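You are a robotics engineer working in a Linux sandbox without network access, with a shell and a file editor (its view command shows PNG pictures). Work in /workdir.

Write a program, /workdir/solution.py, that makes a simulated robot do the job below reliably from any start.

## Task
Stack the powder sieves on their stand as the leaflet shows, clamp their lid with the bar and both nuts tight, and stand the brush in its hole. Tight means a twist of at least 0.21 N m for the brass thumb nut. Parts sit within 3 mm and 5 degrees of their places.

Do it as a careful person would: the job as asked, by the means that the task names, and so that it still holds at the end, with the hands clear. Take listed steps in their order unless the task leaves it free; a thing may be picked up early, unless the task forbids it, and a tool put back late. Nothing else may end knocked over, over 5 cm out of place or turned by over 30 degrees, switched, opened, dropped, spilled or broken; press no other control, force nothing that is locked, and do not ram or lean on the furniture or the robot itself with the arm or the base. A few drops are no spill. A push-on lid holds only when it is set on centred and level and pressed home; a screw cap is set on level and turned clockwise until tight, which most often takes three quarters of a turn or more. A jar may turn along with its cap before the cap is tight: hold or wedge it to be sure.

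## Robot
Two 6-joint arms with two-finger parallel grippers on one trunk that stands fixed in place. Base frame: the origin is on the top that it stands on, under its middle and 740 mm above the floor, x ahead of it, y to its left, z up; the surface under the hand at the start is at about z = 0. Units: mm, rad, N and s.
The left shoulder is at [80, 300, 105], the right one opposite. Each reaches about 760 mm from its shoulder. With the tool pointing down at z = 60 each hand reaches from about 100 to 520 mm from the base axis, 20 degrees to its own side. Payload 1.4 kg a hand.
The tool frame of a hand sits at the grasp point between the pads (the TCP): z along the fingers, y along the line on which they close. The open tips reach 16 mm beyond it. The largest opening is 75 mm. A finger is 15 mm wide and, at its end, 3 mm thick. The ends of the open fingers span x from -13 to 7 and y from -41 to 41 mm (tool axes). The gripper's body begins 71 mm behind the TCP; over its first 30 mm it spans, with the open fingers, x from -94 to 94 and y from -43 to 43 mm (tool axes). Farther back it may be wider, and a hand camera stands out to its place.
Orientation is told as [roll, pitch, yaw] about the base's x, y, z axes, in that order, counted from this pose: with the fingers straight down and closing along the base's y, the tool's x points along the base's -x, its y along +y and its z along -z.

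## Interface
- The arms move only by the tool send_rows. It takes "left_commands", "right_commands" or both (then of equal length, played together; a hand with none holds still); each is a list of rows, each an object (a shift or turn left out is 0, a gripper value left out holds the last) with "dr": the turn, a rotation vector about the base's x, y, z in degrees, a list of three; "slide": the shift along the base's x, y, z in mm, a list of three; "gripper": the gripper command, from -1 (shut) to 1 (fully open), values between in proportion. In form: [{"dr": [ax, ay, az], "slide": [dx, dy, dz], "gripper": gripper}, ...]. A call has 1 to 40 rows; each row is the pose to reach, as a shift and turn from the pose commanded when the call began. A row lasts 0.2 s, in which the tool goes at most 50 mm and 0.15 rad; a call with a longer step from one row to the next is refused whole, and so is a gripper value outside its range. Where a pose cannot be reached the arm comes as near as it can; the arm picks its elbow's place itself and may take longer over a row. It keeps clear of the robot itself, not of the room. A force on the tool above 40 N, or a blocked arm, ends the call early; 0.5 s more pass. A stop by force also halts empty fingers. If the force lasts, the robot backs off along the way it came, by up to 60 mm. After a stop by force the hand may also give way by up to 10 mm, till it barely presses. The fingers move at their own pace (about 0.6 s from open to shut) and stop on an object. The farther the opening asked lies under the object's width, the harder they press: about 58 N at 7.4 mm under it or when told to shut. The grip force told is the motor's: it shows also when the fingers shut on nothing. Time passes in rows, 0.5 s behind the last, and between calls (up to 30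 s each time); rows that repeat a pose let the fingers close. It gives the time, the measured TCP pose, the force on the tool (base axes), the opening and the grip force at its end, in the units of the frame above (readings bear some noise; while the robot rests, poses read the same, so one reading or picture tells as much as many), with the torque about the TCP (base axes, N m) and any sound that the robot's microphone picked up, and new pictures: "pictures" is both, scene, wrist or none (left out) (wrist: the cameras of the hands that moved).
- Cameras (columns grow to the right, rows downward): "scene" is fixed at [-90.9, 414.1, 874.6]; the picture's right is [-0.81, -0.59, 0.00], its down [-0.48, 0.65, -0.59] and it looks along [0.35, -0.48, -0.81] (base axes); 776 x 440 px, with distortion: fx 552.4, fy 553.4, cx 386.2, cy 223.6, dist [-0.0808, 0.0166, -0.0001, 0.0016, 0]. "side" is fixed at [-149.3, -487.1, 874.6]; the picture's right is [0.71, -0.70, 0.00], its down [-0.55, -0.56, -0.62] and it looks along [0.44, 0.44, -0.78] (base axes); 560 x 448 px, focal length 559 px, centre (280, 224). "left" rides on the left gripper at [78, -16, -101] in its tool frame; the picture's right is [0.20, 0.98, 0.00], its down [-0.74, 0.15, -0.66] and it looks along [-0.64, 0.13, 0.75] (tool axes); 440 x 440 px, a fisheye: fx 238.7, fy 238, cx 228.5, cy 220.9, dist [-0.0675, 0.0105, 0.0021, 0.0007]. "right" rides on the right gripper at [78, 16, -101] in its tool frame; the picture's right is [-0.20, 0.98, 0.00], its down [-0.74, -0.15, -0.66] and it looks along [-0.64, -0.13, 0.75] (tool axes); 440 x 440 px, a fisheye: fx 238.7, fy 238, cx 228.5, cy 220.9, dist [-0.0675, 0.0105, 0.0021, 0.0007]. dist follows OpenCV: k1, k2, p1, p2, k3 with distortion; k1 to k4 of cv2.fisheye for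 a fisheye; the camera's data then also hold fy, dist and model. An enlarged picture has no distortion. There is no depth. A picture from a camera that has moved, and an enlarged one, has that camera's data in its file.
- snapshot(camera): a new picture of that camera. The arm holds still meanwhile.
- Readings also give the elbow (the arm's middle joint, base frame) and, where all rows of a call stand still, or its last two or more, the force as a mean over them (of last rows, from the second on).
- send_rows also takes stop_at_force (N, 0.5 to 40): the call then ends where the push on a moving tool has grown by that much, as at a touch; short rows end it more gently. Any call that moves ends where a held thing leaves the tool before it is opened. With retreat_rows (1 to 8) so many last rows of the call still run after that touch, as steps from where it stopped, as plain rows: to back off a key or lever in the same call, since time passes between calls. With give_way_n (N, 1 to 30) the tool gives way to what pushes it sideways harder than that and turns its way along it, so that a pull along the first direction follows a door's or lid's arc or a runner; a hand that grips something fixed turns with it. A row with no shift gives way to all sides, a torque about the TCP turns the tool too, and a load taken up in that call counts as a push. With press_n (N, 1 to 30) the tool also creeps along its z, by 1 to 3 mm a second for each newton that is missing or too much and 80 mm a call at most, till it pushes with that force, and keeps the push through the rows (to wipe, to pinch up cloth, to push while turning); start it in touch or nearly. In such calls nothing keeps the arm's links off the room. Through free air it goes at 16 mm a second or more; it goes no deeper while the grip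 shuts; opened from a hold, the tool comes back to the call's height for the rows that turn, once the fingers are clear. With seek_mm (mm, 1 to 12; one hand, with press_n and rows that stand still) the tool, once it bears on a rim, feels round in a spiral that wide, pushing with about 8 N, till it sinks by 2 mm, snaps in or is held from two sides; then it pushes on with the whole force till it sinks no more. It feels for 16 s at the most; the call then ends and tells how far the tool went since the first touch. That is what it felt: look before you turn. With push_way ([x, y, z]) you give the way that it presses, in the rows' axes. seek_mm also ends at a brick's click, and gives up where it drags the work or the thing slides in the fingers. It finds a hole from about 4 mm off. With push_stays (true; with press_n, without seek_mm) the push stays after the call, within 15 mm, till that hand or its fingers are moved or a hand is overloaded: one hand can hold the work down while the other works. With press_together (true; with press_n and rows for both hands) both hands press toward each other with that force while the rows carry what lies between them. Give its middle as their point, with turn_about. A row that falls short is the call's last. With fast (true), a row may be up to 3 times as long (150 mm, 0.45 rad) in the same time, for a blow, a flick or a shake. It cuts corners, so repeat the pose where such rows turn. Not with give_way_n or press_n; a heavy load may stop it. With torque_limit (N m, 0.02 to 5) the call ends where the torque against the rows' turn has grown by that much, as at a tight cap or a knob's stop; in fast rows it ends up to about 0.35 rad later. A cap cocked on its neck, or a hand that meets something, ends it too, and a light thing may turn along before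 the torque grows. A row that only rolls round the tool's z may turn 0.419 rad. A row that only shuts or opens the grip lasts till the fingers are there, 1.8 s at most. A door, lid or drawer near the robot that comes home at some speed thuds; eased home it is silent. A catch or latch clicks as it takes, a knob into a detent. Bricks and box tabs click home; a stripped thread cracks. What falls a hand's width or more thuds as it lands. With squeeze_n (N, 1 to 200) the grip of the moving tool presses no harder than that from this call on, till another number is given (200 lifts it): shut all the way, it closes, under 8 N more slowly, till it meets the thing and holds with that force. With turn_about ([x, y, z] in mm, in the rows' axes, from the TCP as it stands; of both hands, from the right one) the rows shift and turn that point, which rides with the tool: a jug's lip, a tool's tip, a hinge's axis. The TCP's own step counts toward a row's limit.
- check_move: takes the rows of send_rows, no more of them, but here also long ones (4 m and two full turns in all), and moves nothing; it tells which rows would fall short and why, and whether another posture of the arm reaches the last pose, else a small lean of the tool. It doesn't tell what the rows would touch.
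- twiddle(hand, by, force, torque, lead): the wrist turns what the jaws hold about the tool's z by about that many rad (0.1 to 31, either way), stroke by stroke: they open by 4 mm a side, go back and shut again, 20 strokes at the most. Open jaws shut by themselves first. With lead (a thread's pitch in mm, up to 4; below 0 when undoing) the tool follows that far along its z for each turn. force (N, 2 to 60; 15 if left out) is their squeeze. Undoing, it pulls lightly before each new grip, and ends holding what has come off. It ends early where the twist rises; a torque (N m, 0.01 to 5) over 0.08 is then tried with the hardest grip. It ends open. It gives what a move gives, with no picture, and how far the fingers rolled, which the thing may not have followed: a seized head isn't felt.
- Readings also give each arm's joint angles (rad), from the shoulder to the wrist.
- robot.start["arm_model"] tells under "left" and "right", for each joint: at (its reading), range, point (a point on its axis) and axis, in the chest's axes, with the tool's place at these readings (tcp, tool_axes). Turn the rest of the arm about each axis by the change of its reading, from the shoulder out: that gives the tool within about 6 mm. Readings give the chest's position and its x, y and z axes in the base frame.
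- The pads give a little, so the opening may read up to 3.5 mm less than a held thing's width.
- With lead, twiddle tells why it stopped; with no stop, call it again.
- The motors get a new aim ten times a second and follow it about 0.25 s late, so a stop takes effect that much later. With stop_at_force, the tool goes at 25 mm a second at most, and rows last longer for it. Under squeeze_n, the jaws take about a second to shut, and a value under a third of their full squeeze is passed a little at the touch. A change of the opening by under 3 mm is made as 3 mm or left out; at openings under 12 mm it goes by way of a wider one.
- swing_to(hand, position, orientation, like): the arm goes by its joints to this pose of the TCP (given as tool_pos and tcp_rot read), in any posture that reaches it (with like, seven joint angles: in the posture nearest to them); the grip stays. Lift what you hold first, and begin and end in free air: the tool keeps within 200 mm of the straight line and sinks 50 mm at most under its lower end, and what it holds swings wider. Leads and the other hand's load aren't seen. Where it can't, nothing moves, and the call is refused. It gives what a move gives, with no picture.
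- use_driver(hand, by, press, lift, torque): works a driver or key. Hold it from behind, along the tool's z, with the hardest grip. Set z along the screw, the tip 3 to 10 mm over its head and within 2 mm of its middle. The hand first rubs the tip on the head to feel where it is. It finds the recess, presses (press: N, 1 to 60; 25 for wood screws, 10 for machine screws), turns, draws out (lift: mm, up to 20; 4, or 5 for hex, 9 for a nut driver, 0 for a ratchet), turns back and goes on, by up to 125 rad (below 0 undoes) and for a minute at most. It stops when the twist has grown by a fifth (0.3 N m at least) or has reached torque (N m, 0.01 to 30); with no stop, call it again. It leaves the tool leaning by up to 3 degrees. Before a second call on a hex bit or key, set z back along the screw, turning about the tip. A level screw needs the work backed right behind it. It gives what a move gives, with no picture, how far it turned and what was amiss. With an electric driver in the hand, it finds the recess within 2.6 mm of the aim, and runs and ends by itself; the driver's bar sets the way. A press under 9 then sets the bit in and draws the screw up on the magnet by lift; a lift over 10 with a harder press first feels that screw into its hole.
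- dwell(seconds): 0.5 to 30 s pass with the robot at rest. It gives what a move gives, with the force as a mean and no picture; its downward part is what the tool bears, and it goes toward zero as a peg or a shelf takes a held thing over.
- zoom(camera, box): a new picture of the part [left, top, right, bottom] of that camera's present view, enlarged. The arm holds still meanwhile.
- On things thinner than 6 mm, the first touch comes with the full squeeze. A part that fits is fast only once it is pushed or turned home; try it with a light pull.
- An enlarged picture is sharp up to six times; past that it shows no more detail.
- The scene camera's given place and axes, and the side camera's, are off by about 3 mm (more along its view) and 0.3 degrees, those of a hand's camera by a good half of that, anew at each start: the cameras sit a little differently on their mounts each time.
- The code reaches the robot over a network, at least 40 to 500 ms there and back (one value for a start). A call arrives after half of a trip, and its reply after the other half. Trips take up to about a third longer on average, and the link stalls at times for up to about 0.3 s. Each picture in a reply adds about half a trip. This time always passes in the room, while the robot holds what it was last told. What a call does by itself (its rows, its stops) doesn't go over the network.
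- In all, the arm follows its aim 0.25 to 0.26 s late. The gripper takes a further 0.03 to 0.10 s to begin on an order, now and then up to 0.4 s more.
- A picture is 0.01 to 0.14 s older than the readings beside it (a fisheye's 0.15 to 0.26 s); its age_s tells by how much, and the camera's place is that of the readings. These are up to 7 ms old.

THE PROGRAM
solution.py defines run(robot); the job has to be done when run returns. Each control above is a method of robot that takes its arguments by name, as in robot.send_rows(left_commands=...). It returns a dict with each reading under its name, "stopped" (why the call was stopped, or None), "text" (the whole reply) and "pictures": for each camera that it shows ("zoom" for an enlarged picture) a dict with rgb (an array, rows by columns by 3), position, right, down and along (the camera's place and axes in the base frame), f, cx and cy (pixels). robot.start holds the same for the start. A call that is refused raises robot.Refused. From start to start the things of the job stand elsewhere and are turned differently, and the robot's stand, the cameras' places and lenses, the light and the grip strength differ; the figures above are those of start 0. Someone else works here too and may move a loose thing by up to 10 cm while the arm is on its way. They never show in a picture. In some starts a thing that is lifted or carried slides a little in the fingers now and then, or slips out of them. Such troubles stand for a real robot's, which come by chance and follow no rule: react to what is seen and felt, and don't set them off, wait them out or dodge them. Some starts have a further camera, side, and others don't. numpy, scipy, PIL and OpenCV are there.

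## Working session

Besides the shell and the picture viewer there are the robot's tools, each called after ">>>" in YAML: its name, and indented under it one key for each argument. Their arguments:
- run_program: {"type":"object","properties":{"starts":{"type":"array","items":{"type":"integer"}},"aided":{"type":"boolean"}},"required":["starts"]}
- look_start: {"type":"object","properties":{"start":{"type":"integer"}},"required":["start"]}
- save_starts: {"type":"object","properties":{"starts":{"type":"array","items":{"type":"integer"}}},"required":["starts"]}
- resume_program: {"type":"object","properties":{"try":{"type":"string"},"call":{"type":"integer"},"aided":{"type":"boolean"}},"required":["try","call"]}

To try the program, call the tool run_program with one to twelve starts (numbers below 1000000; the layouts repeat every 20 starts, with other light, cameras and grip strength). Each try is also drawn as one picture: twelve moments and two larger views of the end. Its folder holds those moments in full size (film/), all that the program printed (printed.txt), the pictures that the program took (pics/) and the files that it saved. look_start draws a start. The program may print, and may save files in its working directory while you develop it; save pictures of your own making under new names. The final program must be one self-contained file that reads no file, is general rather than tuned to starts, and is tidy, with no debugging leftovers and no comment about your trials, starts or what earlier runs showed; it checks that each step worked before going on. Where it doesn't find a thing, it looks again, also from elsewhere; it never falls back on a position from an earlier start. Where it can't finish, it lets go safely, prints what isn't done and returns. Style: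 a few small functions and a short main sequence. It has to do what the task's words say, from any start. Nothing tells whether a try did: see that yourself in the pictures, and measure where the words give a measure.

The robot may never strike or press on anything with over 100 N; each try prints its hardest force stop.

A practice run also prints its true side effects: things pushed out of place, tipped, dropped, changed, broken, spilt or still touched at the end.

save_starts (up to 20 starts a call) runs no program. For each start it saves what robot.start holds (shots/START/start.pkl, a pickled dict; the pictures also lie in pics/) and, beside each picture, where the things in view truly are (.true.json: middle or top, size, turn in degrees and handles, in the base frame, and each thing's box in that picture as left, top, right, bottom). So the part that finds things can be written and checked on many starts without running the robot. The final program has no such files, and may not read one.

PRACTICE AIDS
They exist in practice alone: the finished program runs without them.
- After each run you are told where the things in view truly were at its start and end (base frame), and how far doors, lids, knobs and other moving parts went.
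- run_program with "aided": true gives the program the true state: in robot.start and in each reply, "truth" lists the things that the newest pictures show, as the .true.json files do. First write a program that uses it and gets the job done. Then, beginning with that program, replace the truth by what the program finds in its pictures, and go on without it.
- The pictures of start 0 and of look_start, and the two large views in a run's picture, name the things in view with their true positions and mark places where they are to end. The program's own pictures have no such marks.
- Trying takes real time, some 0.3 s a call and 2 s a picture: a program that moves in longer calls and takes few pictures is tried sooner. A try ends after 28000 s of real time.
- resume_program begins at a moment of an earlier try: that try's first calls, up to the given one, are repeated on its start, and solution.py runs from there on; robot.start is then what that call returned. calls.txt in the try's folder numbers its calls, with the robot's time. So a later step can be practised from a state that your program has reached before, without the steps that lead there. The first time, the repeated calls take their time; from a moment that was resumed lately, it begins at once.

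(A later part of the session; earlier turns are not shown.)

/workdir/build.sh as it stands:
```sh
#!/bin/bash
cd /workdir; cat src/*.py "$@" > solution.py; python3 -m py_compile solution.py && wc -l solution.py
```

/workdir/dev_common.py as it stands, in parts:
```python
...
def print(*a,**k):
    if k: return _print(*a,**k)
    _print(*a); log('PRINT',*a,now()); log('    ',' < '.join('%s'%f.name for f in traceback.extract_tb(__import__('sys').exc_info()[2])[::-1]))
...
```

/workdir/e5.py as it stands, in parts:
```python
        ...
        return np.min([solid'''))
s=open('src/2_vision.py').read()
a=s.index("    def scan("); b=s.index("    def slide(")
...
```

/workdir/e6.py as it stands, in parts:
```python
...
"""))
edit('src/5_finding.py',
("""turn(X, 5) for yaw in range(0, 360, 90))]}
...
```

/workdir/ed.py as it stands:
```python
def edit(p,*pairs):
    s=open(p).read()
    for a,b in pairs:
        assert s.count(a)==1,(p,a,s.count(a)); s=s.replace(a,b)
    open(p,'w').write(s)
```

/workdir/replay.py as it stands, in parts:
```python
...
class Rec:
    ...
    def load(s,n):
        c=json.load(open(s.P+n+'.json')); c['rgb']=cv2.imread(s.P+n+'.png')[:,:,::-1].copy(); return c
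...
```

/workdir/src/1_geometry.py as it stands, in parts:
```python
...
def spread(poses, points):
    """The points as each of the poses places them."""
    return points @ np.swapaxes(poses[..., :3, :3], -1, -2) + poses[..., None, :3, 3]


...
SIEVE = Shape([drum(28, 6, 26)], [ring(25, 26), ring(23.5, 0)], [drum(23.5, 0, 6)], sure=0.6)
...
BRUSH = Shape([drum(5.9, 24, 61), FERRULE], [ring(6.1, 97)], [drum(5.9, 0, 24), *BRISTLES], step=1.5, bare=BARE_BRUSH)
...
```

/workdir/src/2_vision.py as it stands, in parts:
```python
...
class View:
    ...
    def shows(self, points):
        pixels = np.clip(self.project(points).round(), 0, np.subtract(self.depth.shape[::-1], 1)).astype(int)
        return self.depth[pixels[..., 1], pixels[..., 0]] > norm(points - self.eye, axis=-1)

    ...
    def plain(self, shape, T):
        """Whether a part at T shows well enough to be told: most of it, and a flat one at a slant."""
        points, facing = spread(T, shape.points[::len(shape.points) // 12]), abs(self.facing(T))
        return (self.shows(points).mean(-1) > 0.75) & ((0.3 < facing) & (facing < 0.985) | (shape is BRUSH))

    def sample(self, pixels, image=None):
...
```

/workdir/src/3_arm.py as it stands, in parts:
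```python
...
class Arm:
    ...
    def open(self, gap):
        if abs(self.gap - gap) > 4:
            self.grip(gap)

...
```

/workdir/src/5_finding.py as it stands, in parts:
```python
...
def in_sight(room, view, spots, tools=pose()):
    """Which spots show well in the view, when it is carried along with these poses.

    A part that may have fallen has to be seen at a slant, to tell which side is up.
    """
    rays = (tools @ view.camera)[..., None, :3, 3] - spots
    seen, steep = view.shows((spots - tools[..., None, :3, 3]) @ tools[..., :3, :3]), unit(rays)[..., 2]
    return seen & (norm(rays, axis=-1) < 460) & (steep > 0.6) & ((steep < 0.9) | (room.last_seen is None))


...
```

```bash
cd /workdir; cat t41.py; echo ------; cat t52.py; echo ------; cat replay.py | head -80; echo -----; cat dev_common.py
```

```text
from devlib import *
import re,time
from multiprocessing import Pool
SH={'sieve':'white','lid':'lid','nut':'left nut','brush':'brush'}
class A:
    white=np.array([205,190,165])
    def look(s,*a): return s.v
class R: last_seen=0
def job(a):
    f,tag,old,true,tt=a
    arm=A(); arm.v=v=loadv(f); part=PARTS[SH[tag]]
    T,share,look=inspect(R,arm,part,v.Ts[0])
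    c=apply(T,(0,0,np.ptp(part.shape.points[:,2])/2 if tag!='brush' else 48.5)); h={'sieve':13,'lid':12.5,'nut':8,'brush':48.5}[tag]
    c=apply(T,(0,0,h))
    return f,tag,old,share,int(tilt(T)),tt,c-(true+(0,0,h)),T
if __name__=='__main__':
    jobs=[]
    for d in sorted(glob.glob('runs/036_start*')):
        L=open(d+'/log.txt').read().split('\n'); on=False
        for i,l in enumerate(L):
            on|=l.startswith('DROP')
            m=re.match(r'  inspect (\w+) \[.*?\] t(\d+) (\S+) .*TRUE \w+ \[(.*?)\] t(\d+)',l)
            if on and m and L[i+1].startswith('  pic') and m[1] in sys.argv[1].split(',') and float(m[3])>float(sys.argv[2]):
                jobs.append((d+'/o%03d_insp%s.pkl'%(int(L[i+1].split()[1]),m[1]),m[1],float(m[3]),np.array(m[4].split(),float),int(m[5])))
    print(len(jobs)); cv2.setNumThreads(1)
    res=Pool(2).map(job,jobs); pickle.dump(res,open('t41_%s.pkl'%sys.argv[1],'wb'))
    for tag in sys.argv[1].split(','):
        for good in (1,0):
            r=sorted([x for x in res if x[1]==tag and (norm(x[6])<18)==good],key=lambda x:x[3]*(1 if good else -1))
            print(tag,'TRUE' if good else 'FALSE',len(r),[(x[0][14:-4].split('_')[0],round(float(x[3]),2),x[2],x[4],*([x[5]] if good else [])) for x in r[:14]])
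------
from replay import *
r=Rec('runs/038_start103',3); room=r.room
wide=[n for n in r.names[4:] if 'zoom' not in n]
r.calibrate(wide[:8]); ims=[]
for n,z,nm in [('041_left','042','white'),('041_left','046','yellow'),('066_left','067','yellow'),('100_left','101','white'),('125_left','126','white'),('276_left','277','yellow')]:
    Yc=r.true[nm+' powder sieve']; part=PARTS[nm]
    arm=r.goto(n); v=r.view(arm,r.cur)
    board=table_top(room,15)+BOARD_TOP*Z; board=board[(BOARD.distance(board-99*Z)<-15)&v.shows(board)]
    if len(board)>40: arm.white=np.percentile(v.sample(v.project(board)[None])[0],60,axis=0)
    B=possible_poses(room,v,SIEVE); poses=np.vstack(B); sc=np.concatenate([v.scan(SIEVE,b) for b in B])
    near=norm(poses[:,:2,3]-Yc[:2],axis=1)<22
    T=poses[np.where(near,sc,-9).argmax()]; T,sh=v.fit(SIEVE,T,(5,5,5,.06,.06,.02),reaches=(4,3,2,2))
    zv=r.view(arm,r.load(z+'_zoom')); arm.look=lambda *a:zv
    for k in range(1):
        T2,sh,look=inspect(room,arm,part,T)
        print(z,nm,Yc,T2[:3,3],'t%.0f %.2f'%(tilt(T2),sh),arm.white,look[1],'mesh %.2f'%look[2],{k:round(float(mismatch(k,*look)),2) for k in('pan','white','yellow')})
    im=show(zv,[(SIEVE,T2)],1,10)
    x,y,zz=apply(inv(T2),zv.eye)
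    for p in zv.project(apply(T2@turn(Z,np.degrees(np.arctan2(y,x))+180*(zz<60)),part.patch)): cv2.circle(im,(int(p[0]),int(p[1])),2,(255,0,0),-1)
    ims.append(cv2.resize(im,(420,420)))
cv2.imwrite('v/z.png',np.vstack([np.hstack(ims[:3]),np.hstack(ims[3:])]))
------
from devlib import *
import os
class Rec:
    """recorded pictures of a clean run"""
    def __init__(s,run,layout):
        s.P=run+'/pics/'; s.names=sorted((os.path.basename(f)[:-4] for f in glob.glob(s.P+'*.png')),key=lambda n:int(n.split('_')[0]))
        f=Fake(layout); f.start['pictures']={k:s.load('000_'+k) for k in('left','right')}
        s.nominal={}
        for side in('left','right'):
            o=Fake(layout).start; p=o['pictures'][side]
            R=pose(o[side+'_tool_pos'],Rotation.from_euler('xyz',o[side+'_tcp_rot']).as_matrix()@DOWN)
            s.nominal[side]=inv(R)@s.cam(p)
            T=s.cam(f.start['pictures'][side])@inv(s.nominal[side])
            f.start[side+'_tool_pos']=T[:3,3]; f.start[side+'_tcp_rot']=Rotation.from_matrix(T[:3,:3]@DOWN).as_euler('xyz')
        s.room=Room(f)
        th=json.load(open(f'shots/{layout}/pics/000_scene.true.json'))['things']
        s.S=np.array([t['centre'] for t in th if t['name']=='sieve stand'][0])*[1,1,0]+[0,15,0]; s.true={t['name']:t['centre']-s.S for t in th}
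    def load(s,n):
        c=json.load(open(s.P+n+'.json')); c['rgb']=cv2.imread(s.P+n+'.png')[:,:,::-1].copy(); return c
    def cam(s,c): return pose(c['position'],rot(rotvec(np.transpose([c['right'],c['down'],c['along']]))))
    def goto(s,n):
        side=n.split('_')[1]; arm=s.room.arms[side=='right']; c=s.load(n)
        T=s.cam(c)@inv(s.nominal[side]); arm.drift=pose(); arm.reading=T
        arm.q=arm.joints(pose(arm.base)@T)[0]; arm.q=arm.solve(T,arm.q+arm.offsets)[0]; arm.gap=75
        s.cur=c; return arm
    def view(s,arm,c):
        camera=arm.tool()@arm.mount
        hands=[apply(arm.tool(),part) for part in hand_parts(75)]
        return View(c,camera).without(*(part for part in hands if apply(inv(camera),part)[:,2].max()>50))
    def calibrate(s,names):
        for n in names:
            arm=s.goto(n); z=s.names[s.names.index(n)+1]
            if 'zoom' not in z: continue
            arm.look=lambda *a:s.view(arm,s.load(z))
            get_bearings(arm,s.view(arm,s.cur))
-----


# ======== dev
import pickle, os, traceback, time
np.set_printoptions(precision=1,suppress=True,linewidth=190)
OUT=open('log.txt','w')
VIEWS=[]; G={'calls':0,'truth':[],'clock':0,'S':np.zeros(3)}
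def log(*a): print(*a,file=OUT,flush=True)
def now(): return '[t%.0f c%d cpu%.0f %s]'%(G['clock'],G['calls'],time.process_time(),time.strftime('%H:%M'))
def vec(T): return np.r_[T[:3,3],np.degrees(rotvec(T[:3,:3]))]
class Proxy:
    def __init__(s,r): s.r=r; s.start=r.start; s.Refused=r.Refused
    def __getattr__(s,n):
        def f(**k):
            G['calls']+=1
            try: rep=getattr(s.r,n)(**k)
            except s.r.Refused as e: log('  REFUSED',n,str(e)[:200]); raise
            if n in('zoom','snapshot'): G['truth']=rep.get('truth') or []
            G['clock']=rep.get('clock',G['clock'])
            if n=='check_move' and 'fall short' in rep['text']: log('  short:',rep['text'][:170])
            return rep
        return f
def keep(v,tag,items=()):
    im=v.lens['rgb'][:,:,::-1].copy()
    im[v.depth<9e3]=im[v.depth<9e3]*.8+(30,0,0)
    for shape,T in items:
        for p in v.outline(shape,T)[1]: cv2.circle(im,(int(p[0]*16),int(p[1]*16)),10,(255,0,255),-1,cv2.LINE_AA,4)
    n=len(VIEWS); VIEWS.append(tag); cv2.imwrite('o%03d_%s.jpg'%(n,tag),im,[1,80])
    pickle.dump((tag,{k:x for k,x in v.lens.items() if k!='rgb'},cv2.imencode('.png',v.lens['rgb'])[1],v.camera,[i[1] for i in items],cv2.imencode('.png',np.uint16(v.depth))[1],[tuple(p) for p in G['room'].stack] if 'room' in G else []),open('o%03d_%s.pkl'%(n,tag),'wb')); return n
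NAMES={'steel sieve pan':'pan','sieve lid':'lid','clamp bar':'bar','sieve brush':'brush','brass thumb nut':'nut','sieve stand':'stand'}
def short(t): return NAMES.get(t['name'],t['name'].split()[0] if 'powder' in t['name'] else None)
def tagof(shape): return {id(SIEVE):'sieve',id(LID):'lid',id(NUT):'nut',id(BAR):'bar',id(BRUSH):'brush'}.get(id(shape),'stand')
def truly(tag,at=None):
    c=[(short(t),np.array(t['centre'])-G['S']-(0,-15*(tag=='stand'),t['size'][2]/2),t['tilt'],t['yaw']) for t in G['truth'] if short(t)==tag or tag=='sieve' and short(t) in SIEVES]
    if not c: return ''
    n,p,ti,y=min(c,key=lambda c:0 if at is None else norm(c[1]-at)); return 'TRUE %s %s t%d y%d'%(n,p,ti,y)
def note(a): return [l for l in a.reply['text'].split('\n') if not l.startswith(('left','right','chest','clock','truth')) and l]
_command=command
def command(motions,*a,**k):
    try: return _command(motions,*a,**k)
    finally:
        self=next(iter(motions))
        if note(self): log('  NOTE',self.side,str(note(self))[:400].replace('the commanded pose','cp').replace('the force on the tool changed by as much as was asked; cp now lies on the row\'s line, as far along as the tool got','touch'),'F',self.force,'gap',self.gap,'at',self.tool()[:3,3],now())
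        if __import__('sys')._getframe(1).f_code.co_name=='stroke':
            log('   step' if not a else '   shut',*['%s %s F%s M%.2f %.1f |'%(m.side[0],vec(m.tool()@inv(grasp(BY_FLATS,STROKE_LEAN)))[[0,1,2,5]],m.force,m.moment[2],m.gap) for m in G['room'].arms],now())
            if not a and G.get('aided') and (max(m.moment[2] for m in motions)>0.22 or G['calls']-G.get('peek',0)>40):
                G['peek']=G['calls']; self.robot.snapshot(camera='scene'); log('    peek',truly('nut',np.array([0,55,210])),truly('nut',np.array([0,-55,210])),truly('stand'),truly('bar'))
        if G['clock']>G.get('limit',2800): raise SystemError('watchdog')
SIEVES=tuple(WALLS)
_read=Arm.read
def _rd(self,reply): self.reply=reply; _read(self,reply)
Arm.read=_rd
Arm.force=property(lambda s:np.array(s.reply[s.side+'_contact_force']))
_grip=Arm.grip
def _g(self,gap):
    _grip(self,gap)
    if self.manner and gap==self.manner.hold: log('   grip',self.gap,self.reply[self.side+'_grasp_force'],'F',self.force)
Arm.grip=_g
_search=View.search
def _s(self,shape,T,slack,frame=None,tries=8):
    T2,share=_search(self,shape,T,slack,frame,tries); F=T if frame is None else frame
    if self.lens.get('model')!='fisheye':
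        n=keep(self,G['eye'][0]+tagof(shape),[(shape,T2)])
        log('   see',n,G['eye'][0],tagof(shape),'d',vec(inv(F)@T2@inv(T)@F),'%.2f'%share,'at',T2[:3,3],'t%.0f'%tilt(T2),truly(tagof(shape),T2[:3,3]))
    return T2,share
View.search=_s
_look=Arm.look
def _l(self,points=None,margin=0):
    G['eye']=self.side; v=_look(self,points,margin)
    if points is None: log(' view',keep(v,self.side[0]+'wide'),self.side,self.tool()[:3,3],now())
    return v
Arm.look=_l
_learn=Arm.learn
def _le(self):
    T=self.tool(); d=vec(T)-vec(inv(self.drift)@T); _learn(self); log('  learn',self.side,d[:3],'off',np.degrees(self.offsets),self.base+G['S'])
Arm.learn=_le
def wrap(name,after):
    f=globals()[name]
    def g(*a,**k):
        r=f(*a,**k); after(r,*a,**k); return r
    globals()[name]=g
wrap('cross_check',lambda T,room,arm,keys: log('  fused',vec(T),truly(tagof(PARTS[arm.load].shape),T[:3,3]),'F',arm.force))
wrap('pick_out',lambda r,room,*a: log('  lost',room.lost()))
wrap('plan',lambda p,room,name,T,route: log(' plan',name,T[:3,3],'t%.0f'%tilt(T),'route' if route else 'relay',p and (p.arm.side,p.grip.spot,p.lean,int(vec(p.start.end)[5]),len(p.start.way),int(p.start.ease),p.goal and (int(vec(p.goal.end)[5]),len(p.goal.way),int(p.goal.ease))),now()))
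wrap('let_go',lambda r,room,arm: log('  let go',now()))
wrap('watch',lambda r,room,arm,p,o: log('  watch from',(arm.other.tool()@arm.mount)[:3,3]-p,now()))
wrap('check_stand',lambda r,room: log('  stand',vec(room.stand),now()))
_ways=Room.ways
def _w(self,arm,ends,wish):
    if wish<25: log('  tight way',arm.side,wish,self.clearances(arm,ends,arm.gap).astype(int).tolist(),now())
    return _ways(self,arm,ends,wish)
Room.ways=_w
_print=print
def print(*a,**k):
    if k: return _print(*a,**k)
    _print(*a); log('PRINT',*a,now()); log('    ',' < '.join('%s'%f.name for f in traceback.extract_tb(__import__('sys').exc_info()[2])[::-1]))
_persist=persist
def persist(room,step,name):
    G['room']=room
    try: save(room,name.replace(' ','_'))
    except Exception: log(traceback.format_exc())
    _persist(room,step,name); log('DONE',name,now())
def save(room,tag):
    ds=[{k:(tuple(v) if k=='manner' and v else v) for k,v in a.__dict__.items() if k not in('robot','other')} for a in room.arms]
    pickle.dump((G['S'],ds,{k:([tuple(p) for p in v] if k=='stack' else {n:l[1:] for n,l in v.items()} if k=='looks' else v) for k,v in room.__dict__.items() if k not in('arms','robot')}),open('state_%s.pkl'%tag,'wb')); log('SAVED',tag,now())
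def restore(robot,path):
    G['S'],ds,rd=pickle.load(open('/workdir/runs/'+path,'rb')); room=Room.__new__(Room); room.arms=[]; room.robot=robot
    for d in ds:
        a=Arm.__new__(Arm); a.__dict__.update(d); a.robot=robot; a.manner=a.manner and Grip(*a.manner); room.arms.append(a)
    room.arms[0].other,room.arms[1].other=room.arms[1],room.arms[0]
    room.__dict__.update(rd); room.stack=[Prism(*p) for p in room.stack]; room.looks={n:(PARTS[n].shape,*l) for n,l in room.looks.items()}; G['room']=room
    return room
_run=run
def run(robot):
    robot=Proxy(robot); G['truth']=tr=robot.start.get('truth',[])
    G['aided']=bool(tr)
    if tr: G['S']=np.array([t['centre'] for t in tr if t['name']=='sieve stand'][0])*[1,1,0]+[0,15,0]
    log('S',G['S'],[(short(t),*(np.array(t['centre'])-G['S']).astype(int).tolist()) for t in tr if short(t)])
    try: _run(robot)
    except Exception: log(traceback.format_exc()); _print('CRASH',traceback.format_exc()[-200:])
    finally: log('END',now())
```

```bash
cd /workdir; cp t41_brush.pkl old41_brush.pkl; cp "t41_sieve,lid,nut.pkl" old41_rest.pkl; sed -i 's/^class R: last_seen=0/class R: last_seen=0; stand=pose()/' t41.py; python3 - <<'E'
import pickle
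for f in ('old41_brush.pkl','old41_rest.pkl'):
    r=pickle.load(open(f,'rb')); print(f,len(r),min(x[2] for x in r))
E
time timeout 560 python3 t41.py sieve,lid,nut 0.3 2>&1 | cut -c1-700
```

```text
old41_brush.pkl 80 0.51
old41_rest.pkl 199 0.51
256
sieve TRUE 16 [('10/o124', 0.6, 0.36, 0, 0), ('0/o051', 0.73, 0.73, 0, 0), ('1/o057', 0.74, 0.74, 0, 0), ('10/o222', 0.8, 0.44, 39, 40), ('10/o120', 0.81, 0.4, 39, 40), ('10/o137', 0.81, 0.31, 39, 40), ('10/o201', 0.81, 0.33, 39, 40), ('9/o071', 0.81, 0.81, 0, 0), ('10/o075', 0.82, 0.51, 39, 40), ('10/o240', 0.84, 0.52, 40, 40), ('7/o052', 0.84, 0.84, 1, 0), ('8/o054', 0.85, 0.85, 0, 0), ('10/o194', 0.85, 0.34, 40, 40), ('5/o052', 0.85, 0.85, 0, 0)]
sieve FALSE 172 [('10/o262', 0.51, 0.5, 1), ('0/o052', 0.0, 0.65, 89), ('0/o053', 0.0, 0.65, 90), ('0/o054', 0.0, 0.64, 90), ('0/o055', 0.0, 0.64, 89), ('0/o056', 0.0, 0.74, 97), ('0/o057', 0.0, 0.63, 88), ('1/o058', 0.0, 0.67, 98), ('1/o059', 0.0, 0.66, 98), ('10/o068', 0.0, 0.59, 90), ('10/o069', 0.0, 0.6, 90), ('10/o070', 0.0, 0.42, 84), ('10/o072', 0.0, 0.63, 107), ('10/o073', 0.0, 0.64, 107)]
lid TRUE 18 [('8/o062', 0.0, 0.34, 26, 180), ('8/o079', 0.0, 0.62, 140, 138), ('9/o079', 0.55, 0.55, 137, 138), ('2/o058', 0.55, 0.55, 137, 138), ('2/o050', 0.6, 0.6, 178, 180), ('0/o063', 0.6, 0.6, 137, 138), ('5/o064', 0.61, 0.61, 137, 138), ('8/o070', 0.62, 0.61, 179, 180), ('8/o067', 0.62, 0.62, 179, 180), ('2/o066', 0.76, 0.76, 0, 0), ('7/o062', 0.8, 0.78, 6, 7), ('9/o087', 0.8, 0.79, 0, 0), ('5/o071', 0.81, 0.81, 0, 0), ('0/o069', 0.81, 0.81, 0, 0)]
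lid FALSE 26 [('5/o061', 0.58, 0.58, 179), ('6/o065', 0.46, 0.44, 0), ('5/o072', 0.43, 0.38, 174), ('2/o059', 0.14, 0.37, 138), ('0/o062', 0.0, 0.52, 137), ('0/o072', 0.0, 0.46, 132), ('2/o051', 0.0, 0.4, 140), ('2/o065', 0.0, 0.64, 140), ('2/o067', 0.0, 0.43, 123), ('3/o048', 0.0, 0.53, 140), ('3/o049', 0.0, 0.52, 140), ('3/o051', 0.0, 0.59, 140), ('7/o061', 0.0, 0.49, 144), ('7/o063', 0.0, 0.38, 136)]
nut TRUE 14 [('7/o045', 0.61, 0.61, 1, 0), ('0/o046', 0.62, 0.62, 89, 90), ('6/o046', 0.64, 0.64, 179, 180), ('9/o045', 0.65, 0.65, 179, 180), ('9/o059', 0.72, 0.73, 90, 90), ('8/o047', 0.72, 0.72, 179, 180), ('7/o038', 0.73, 0.72, 90, 90), ('1/o043', 0.73, 0.72, 89, 90), ('9/o065', 0.75, 0.75, 0, 0), ('10/o062', 0.75, 0.75, 0, 0), ('5/o047', 0.76, 0.76, 0, 0), ('2/o042', 0.79, 0.79, 0, 0), ('3/o039', 0.82, 0.82, 0, 0), ('1/o049', 0.85, 0.85, 0, 0)]
nut FALSE 10 [('1/o050', 0.0, 0.55, 91), ('1/o051', 0.0, 0.53, 94), ('1/o052', 0.0, 0.35, 90), ('3/o040', 0.0, 0.44, 90), ('6/o047', 0.0, 0.65, 90), ('7/o039', 0.0, 0.44, 91), ('9/o046', 0.0, 0.33, 104), ('9/o053', 0.0, 0.4, 90), ('9/o056', 0.0, 0.43, 98), ('9/o066', 0.0, 0.43, 90)]
real	3m32.331s
user	6m57.378s
sys	0m1.203s
```

```bash
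cd /workdir; python3 - <<'E'
from ed import edit
edit('src/2_vision.py',
('''        """Whether a part at T shows well enough to be told: most of it, and a flat one at a slant."""
        points, facing = spread(T, shape.points[::len(shape.points) // 12]), abs(self.facing(T))
        return (self.shows(points).mean(-1) > 0.75) & ((0.3 < facing) & (facing < 0.985) | (shape is BRUSH))
''','''        """Whether a part at T shows well enough to be told: most of it, no flat one edge-on, and a sieve's wall."""
        points, facing = spread(T, shape.points[::len(shape.points) // 12]), abs(self.facing(T))
        least, most = {BRUSH: (0, 1), SIEVE: (0.3, 0.985)}.get(shape, (0.3, 1))
        return (self.shows(points).mean(-1) > 0.75) & (least <= facing) & (facing <= most)
'''))
edit('src/5_finding.py',
('''(steep > 0.6) & ((steep < 0.9) | (room.last_seen is None))''','''(steep > 0.6) & (steep < (0.98 if room.last_seen is None else 0.9))'''))
E
awk 'length>120{print FILENAME": "FNR": "length}' src/*.py; python3 -c "
import json
t=json.load(open('shots/3/pics/000_scene.true.json'))
print(t['things'][3])"; grep -n "fell short" -r runs/0[3-5]*/printed.txt | cut -c1-120 | head -20; grep -h "out of reach, appr" -r runs/*/log.txt runs/*/printed.txt | cut -c1-400 | head -5
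```

```text
{'name': 'yellow powder sieve', 'centre': [338.0, 268.0, 25.0], 'size': [56.0, 56.0, 26.0], 'yaw': -168.0, 'tilt': 0, 'foot_top_z': [12.0, 38.0], 'box': [288, 315, 320, 350]}
runs/033_start14/printed.txt:4:tightening the nuts: the arm fell short
runs/037_start43/printed.txt:1:lid: the arm fell short
runs/038_start100/printed.txt:2:brush: the arm fell short
runs/038_start100/printed.txt:3:brush: the arm fell short
runs/038_start102/printed.txt:1:tightening the nuts: the arm fell short
runs/038_start103/printed.txt:4:lid: the arm fell short
runs/038_start103/printed.txt:5:lid: the arm fell short
  STOP right fell short ["right hand out of reach, approached as far as the arm can: row 1 (row 1: the arm would meet the robot's body; short by 17.0 mm and 0.017 rad)", "right joints allow a turn about the tool's z of: [0.0, 0.0]"]
['right hand out of reach, approached as far as the arm can: row 10 (row 10: joint 4 at its end (1 is at the shoulder); short by 4.0 mm and 0.0 rad)'] [153.5, -197.7, 173.8] None
```

```bash
cd /workdir; for s in 100 102 103; do echo == $s; grep -n -i "short" runs/038_start$s/calls.txt | cut -c1-260 | head; done; head -3 runs/038_start100/calls.txt | cut -c1-300; grep -h -A1 "fell short" runs/03[5-7]*/log.txt | cut -c1-200 | head -20
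```

```text
== 100
== 102
== 103
1 2.7 s send_rows
2 5.6 s send_rows
3 5.8 s snapshot
PRINT lid: the arm fell short [t896 c689 cpu165 07:02]
     command < command < command < follow < settle < close_in < take < install < persist
```

```bash
cd /workdir; python3 - <<'E'
from ed import edit
edit('dev_common.py',
("if not l.startswith(('left','right','chest','clock','truth')) and l]","if (not l.startswith(('left','right','chest','clock','truth')) or 'short' in l) and l]"))
E
./build.sh dev_common.py
```

```text
1534 solution.py
```

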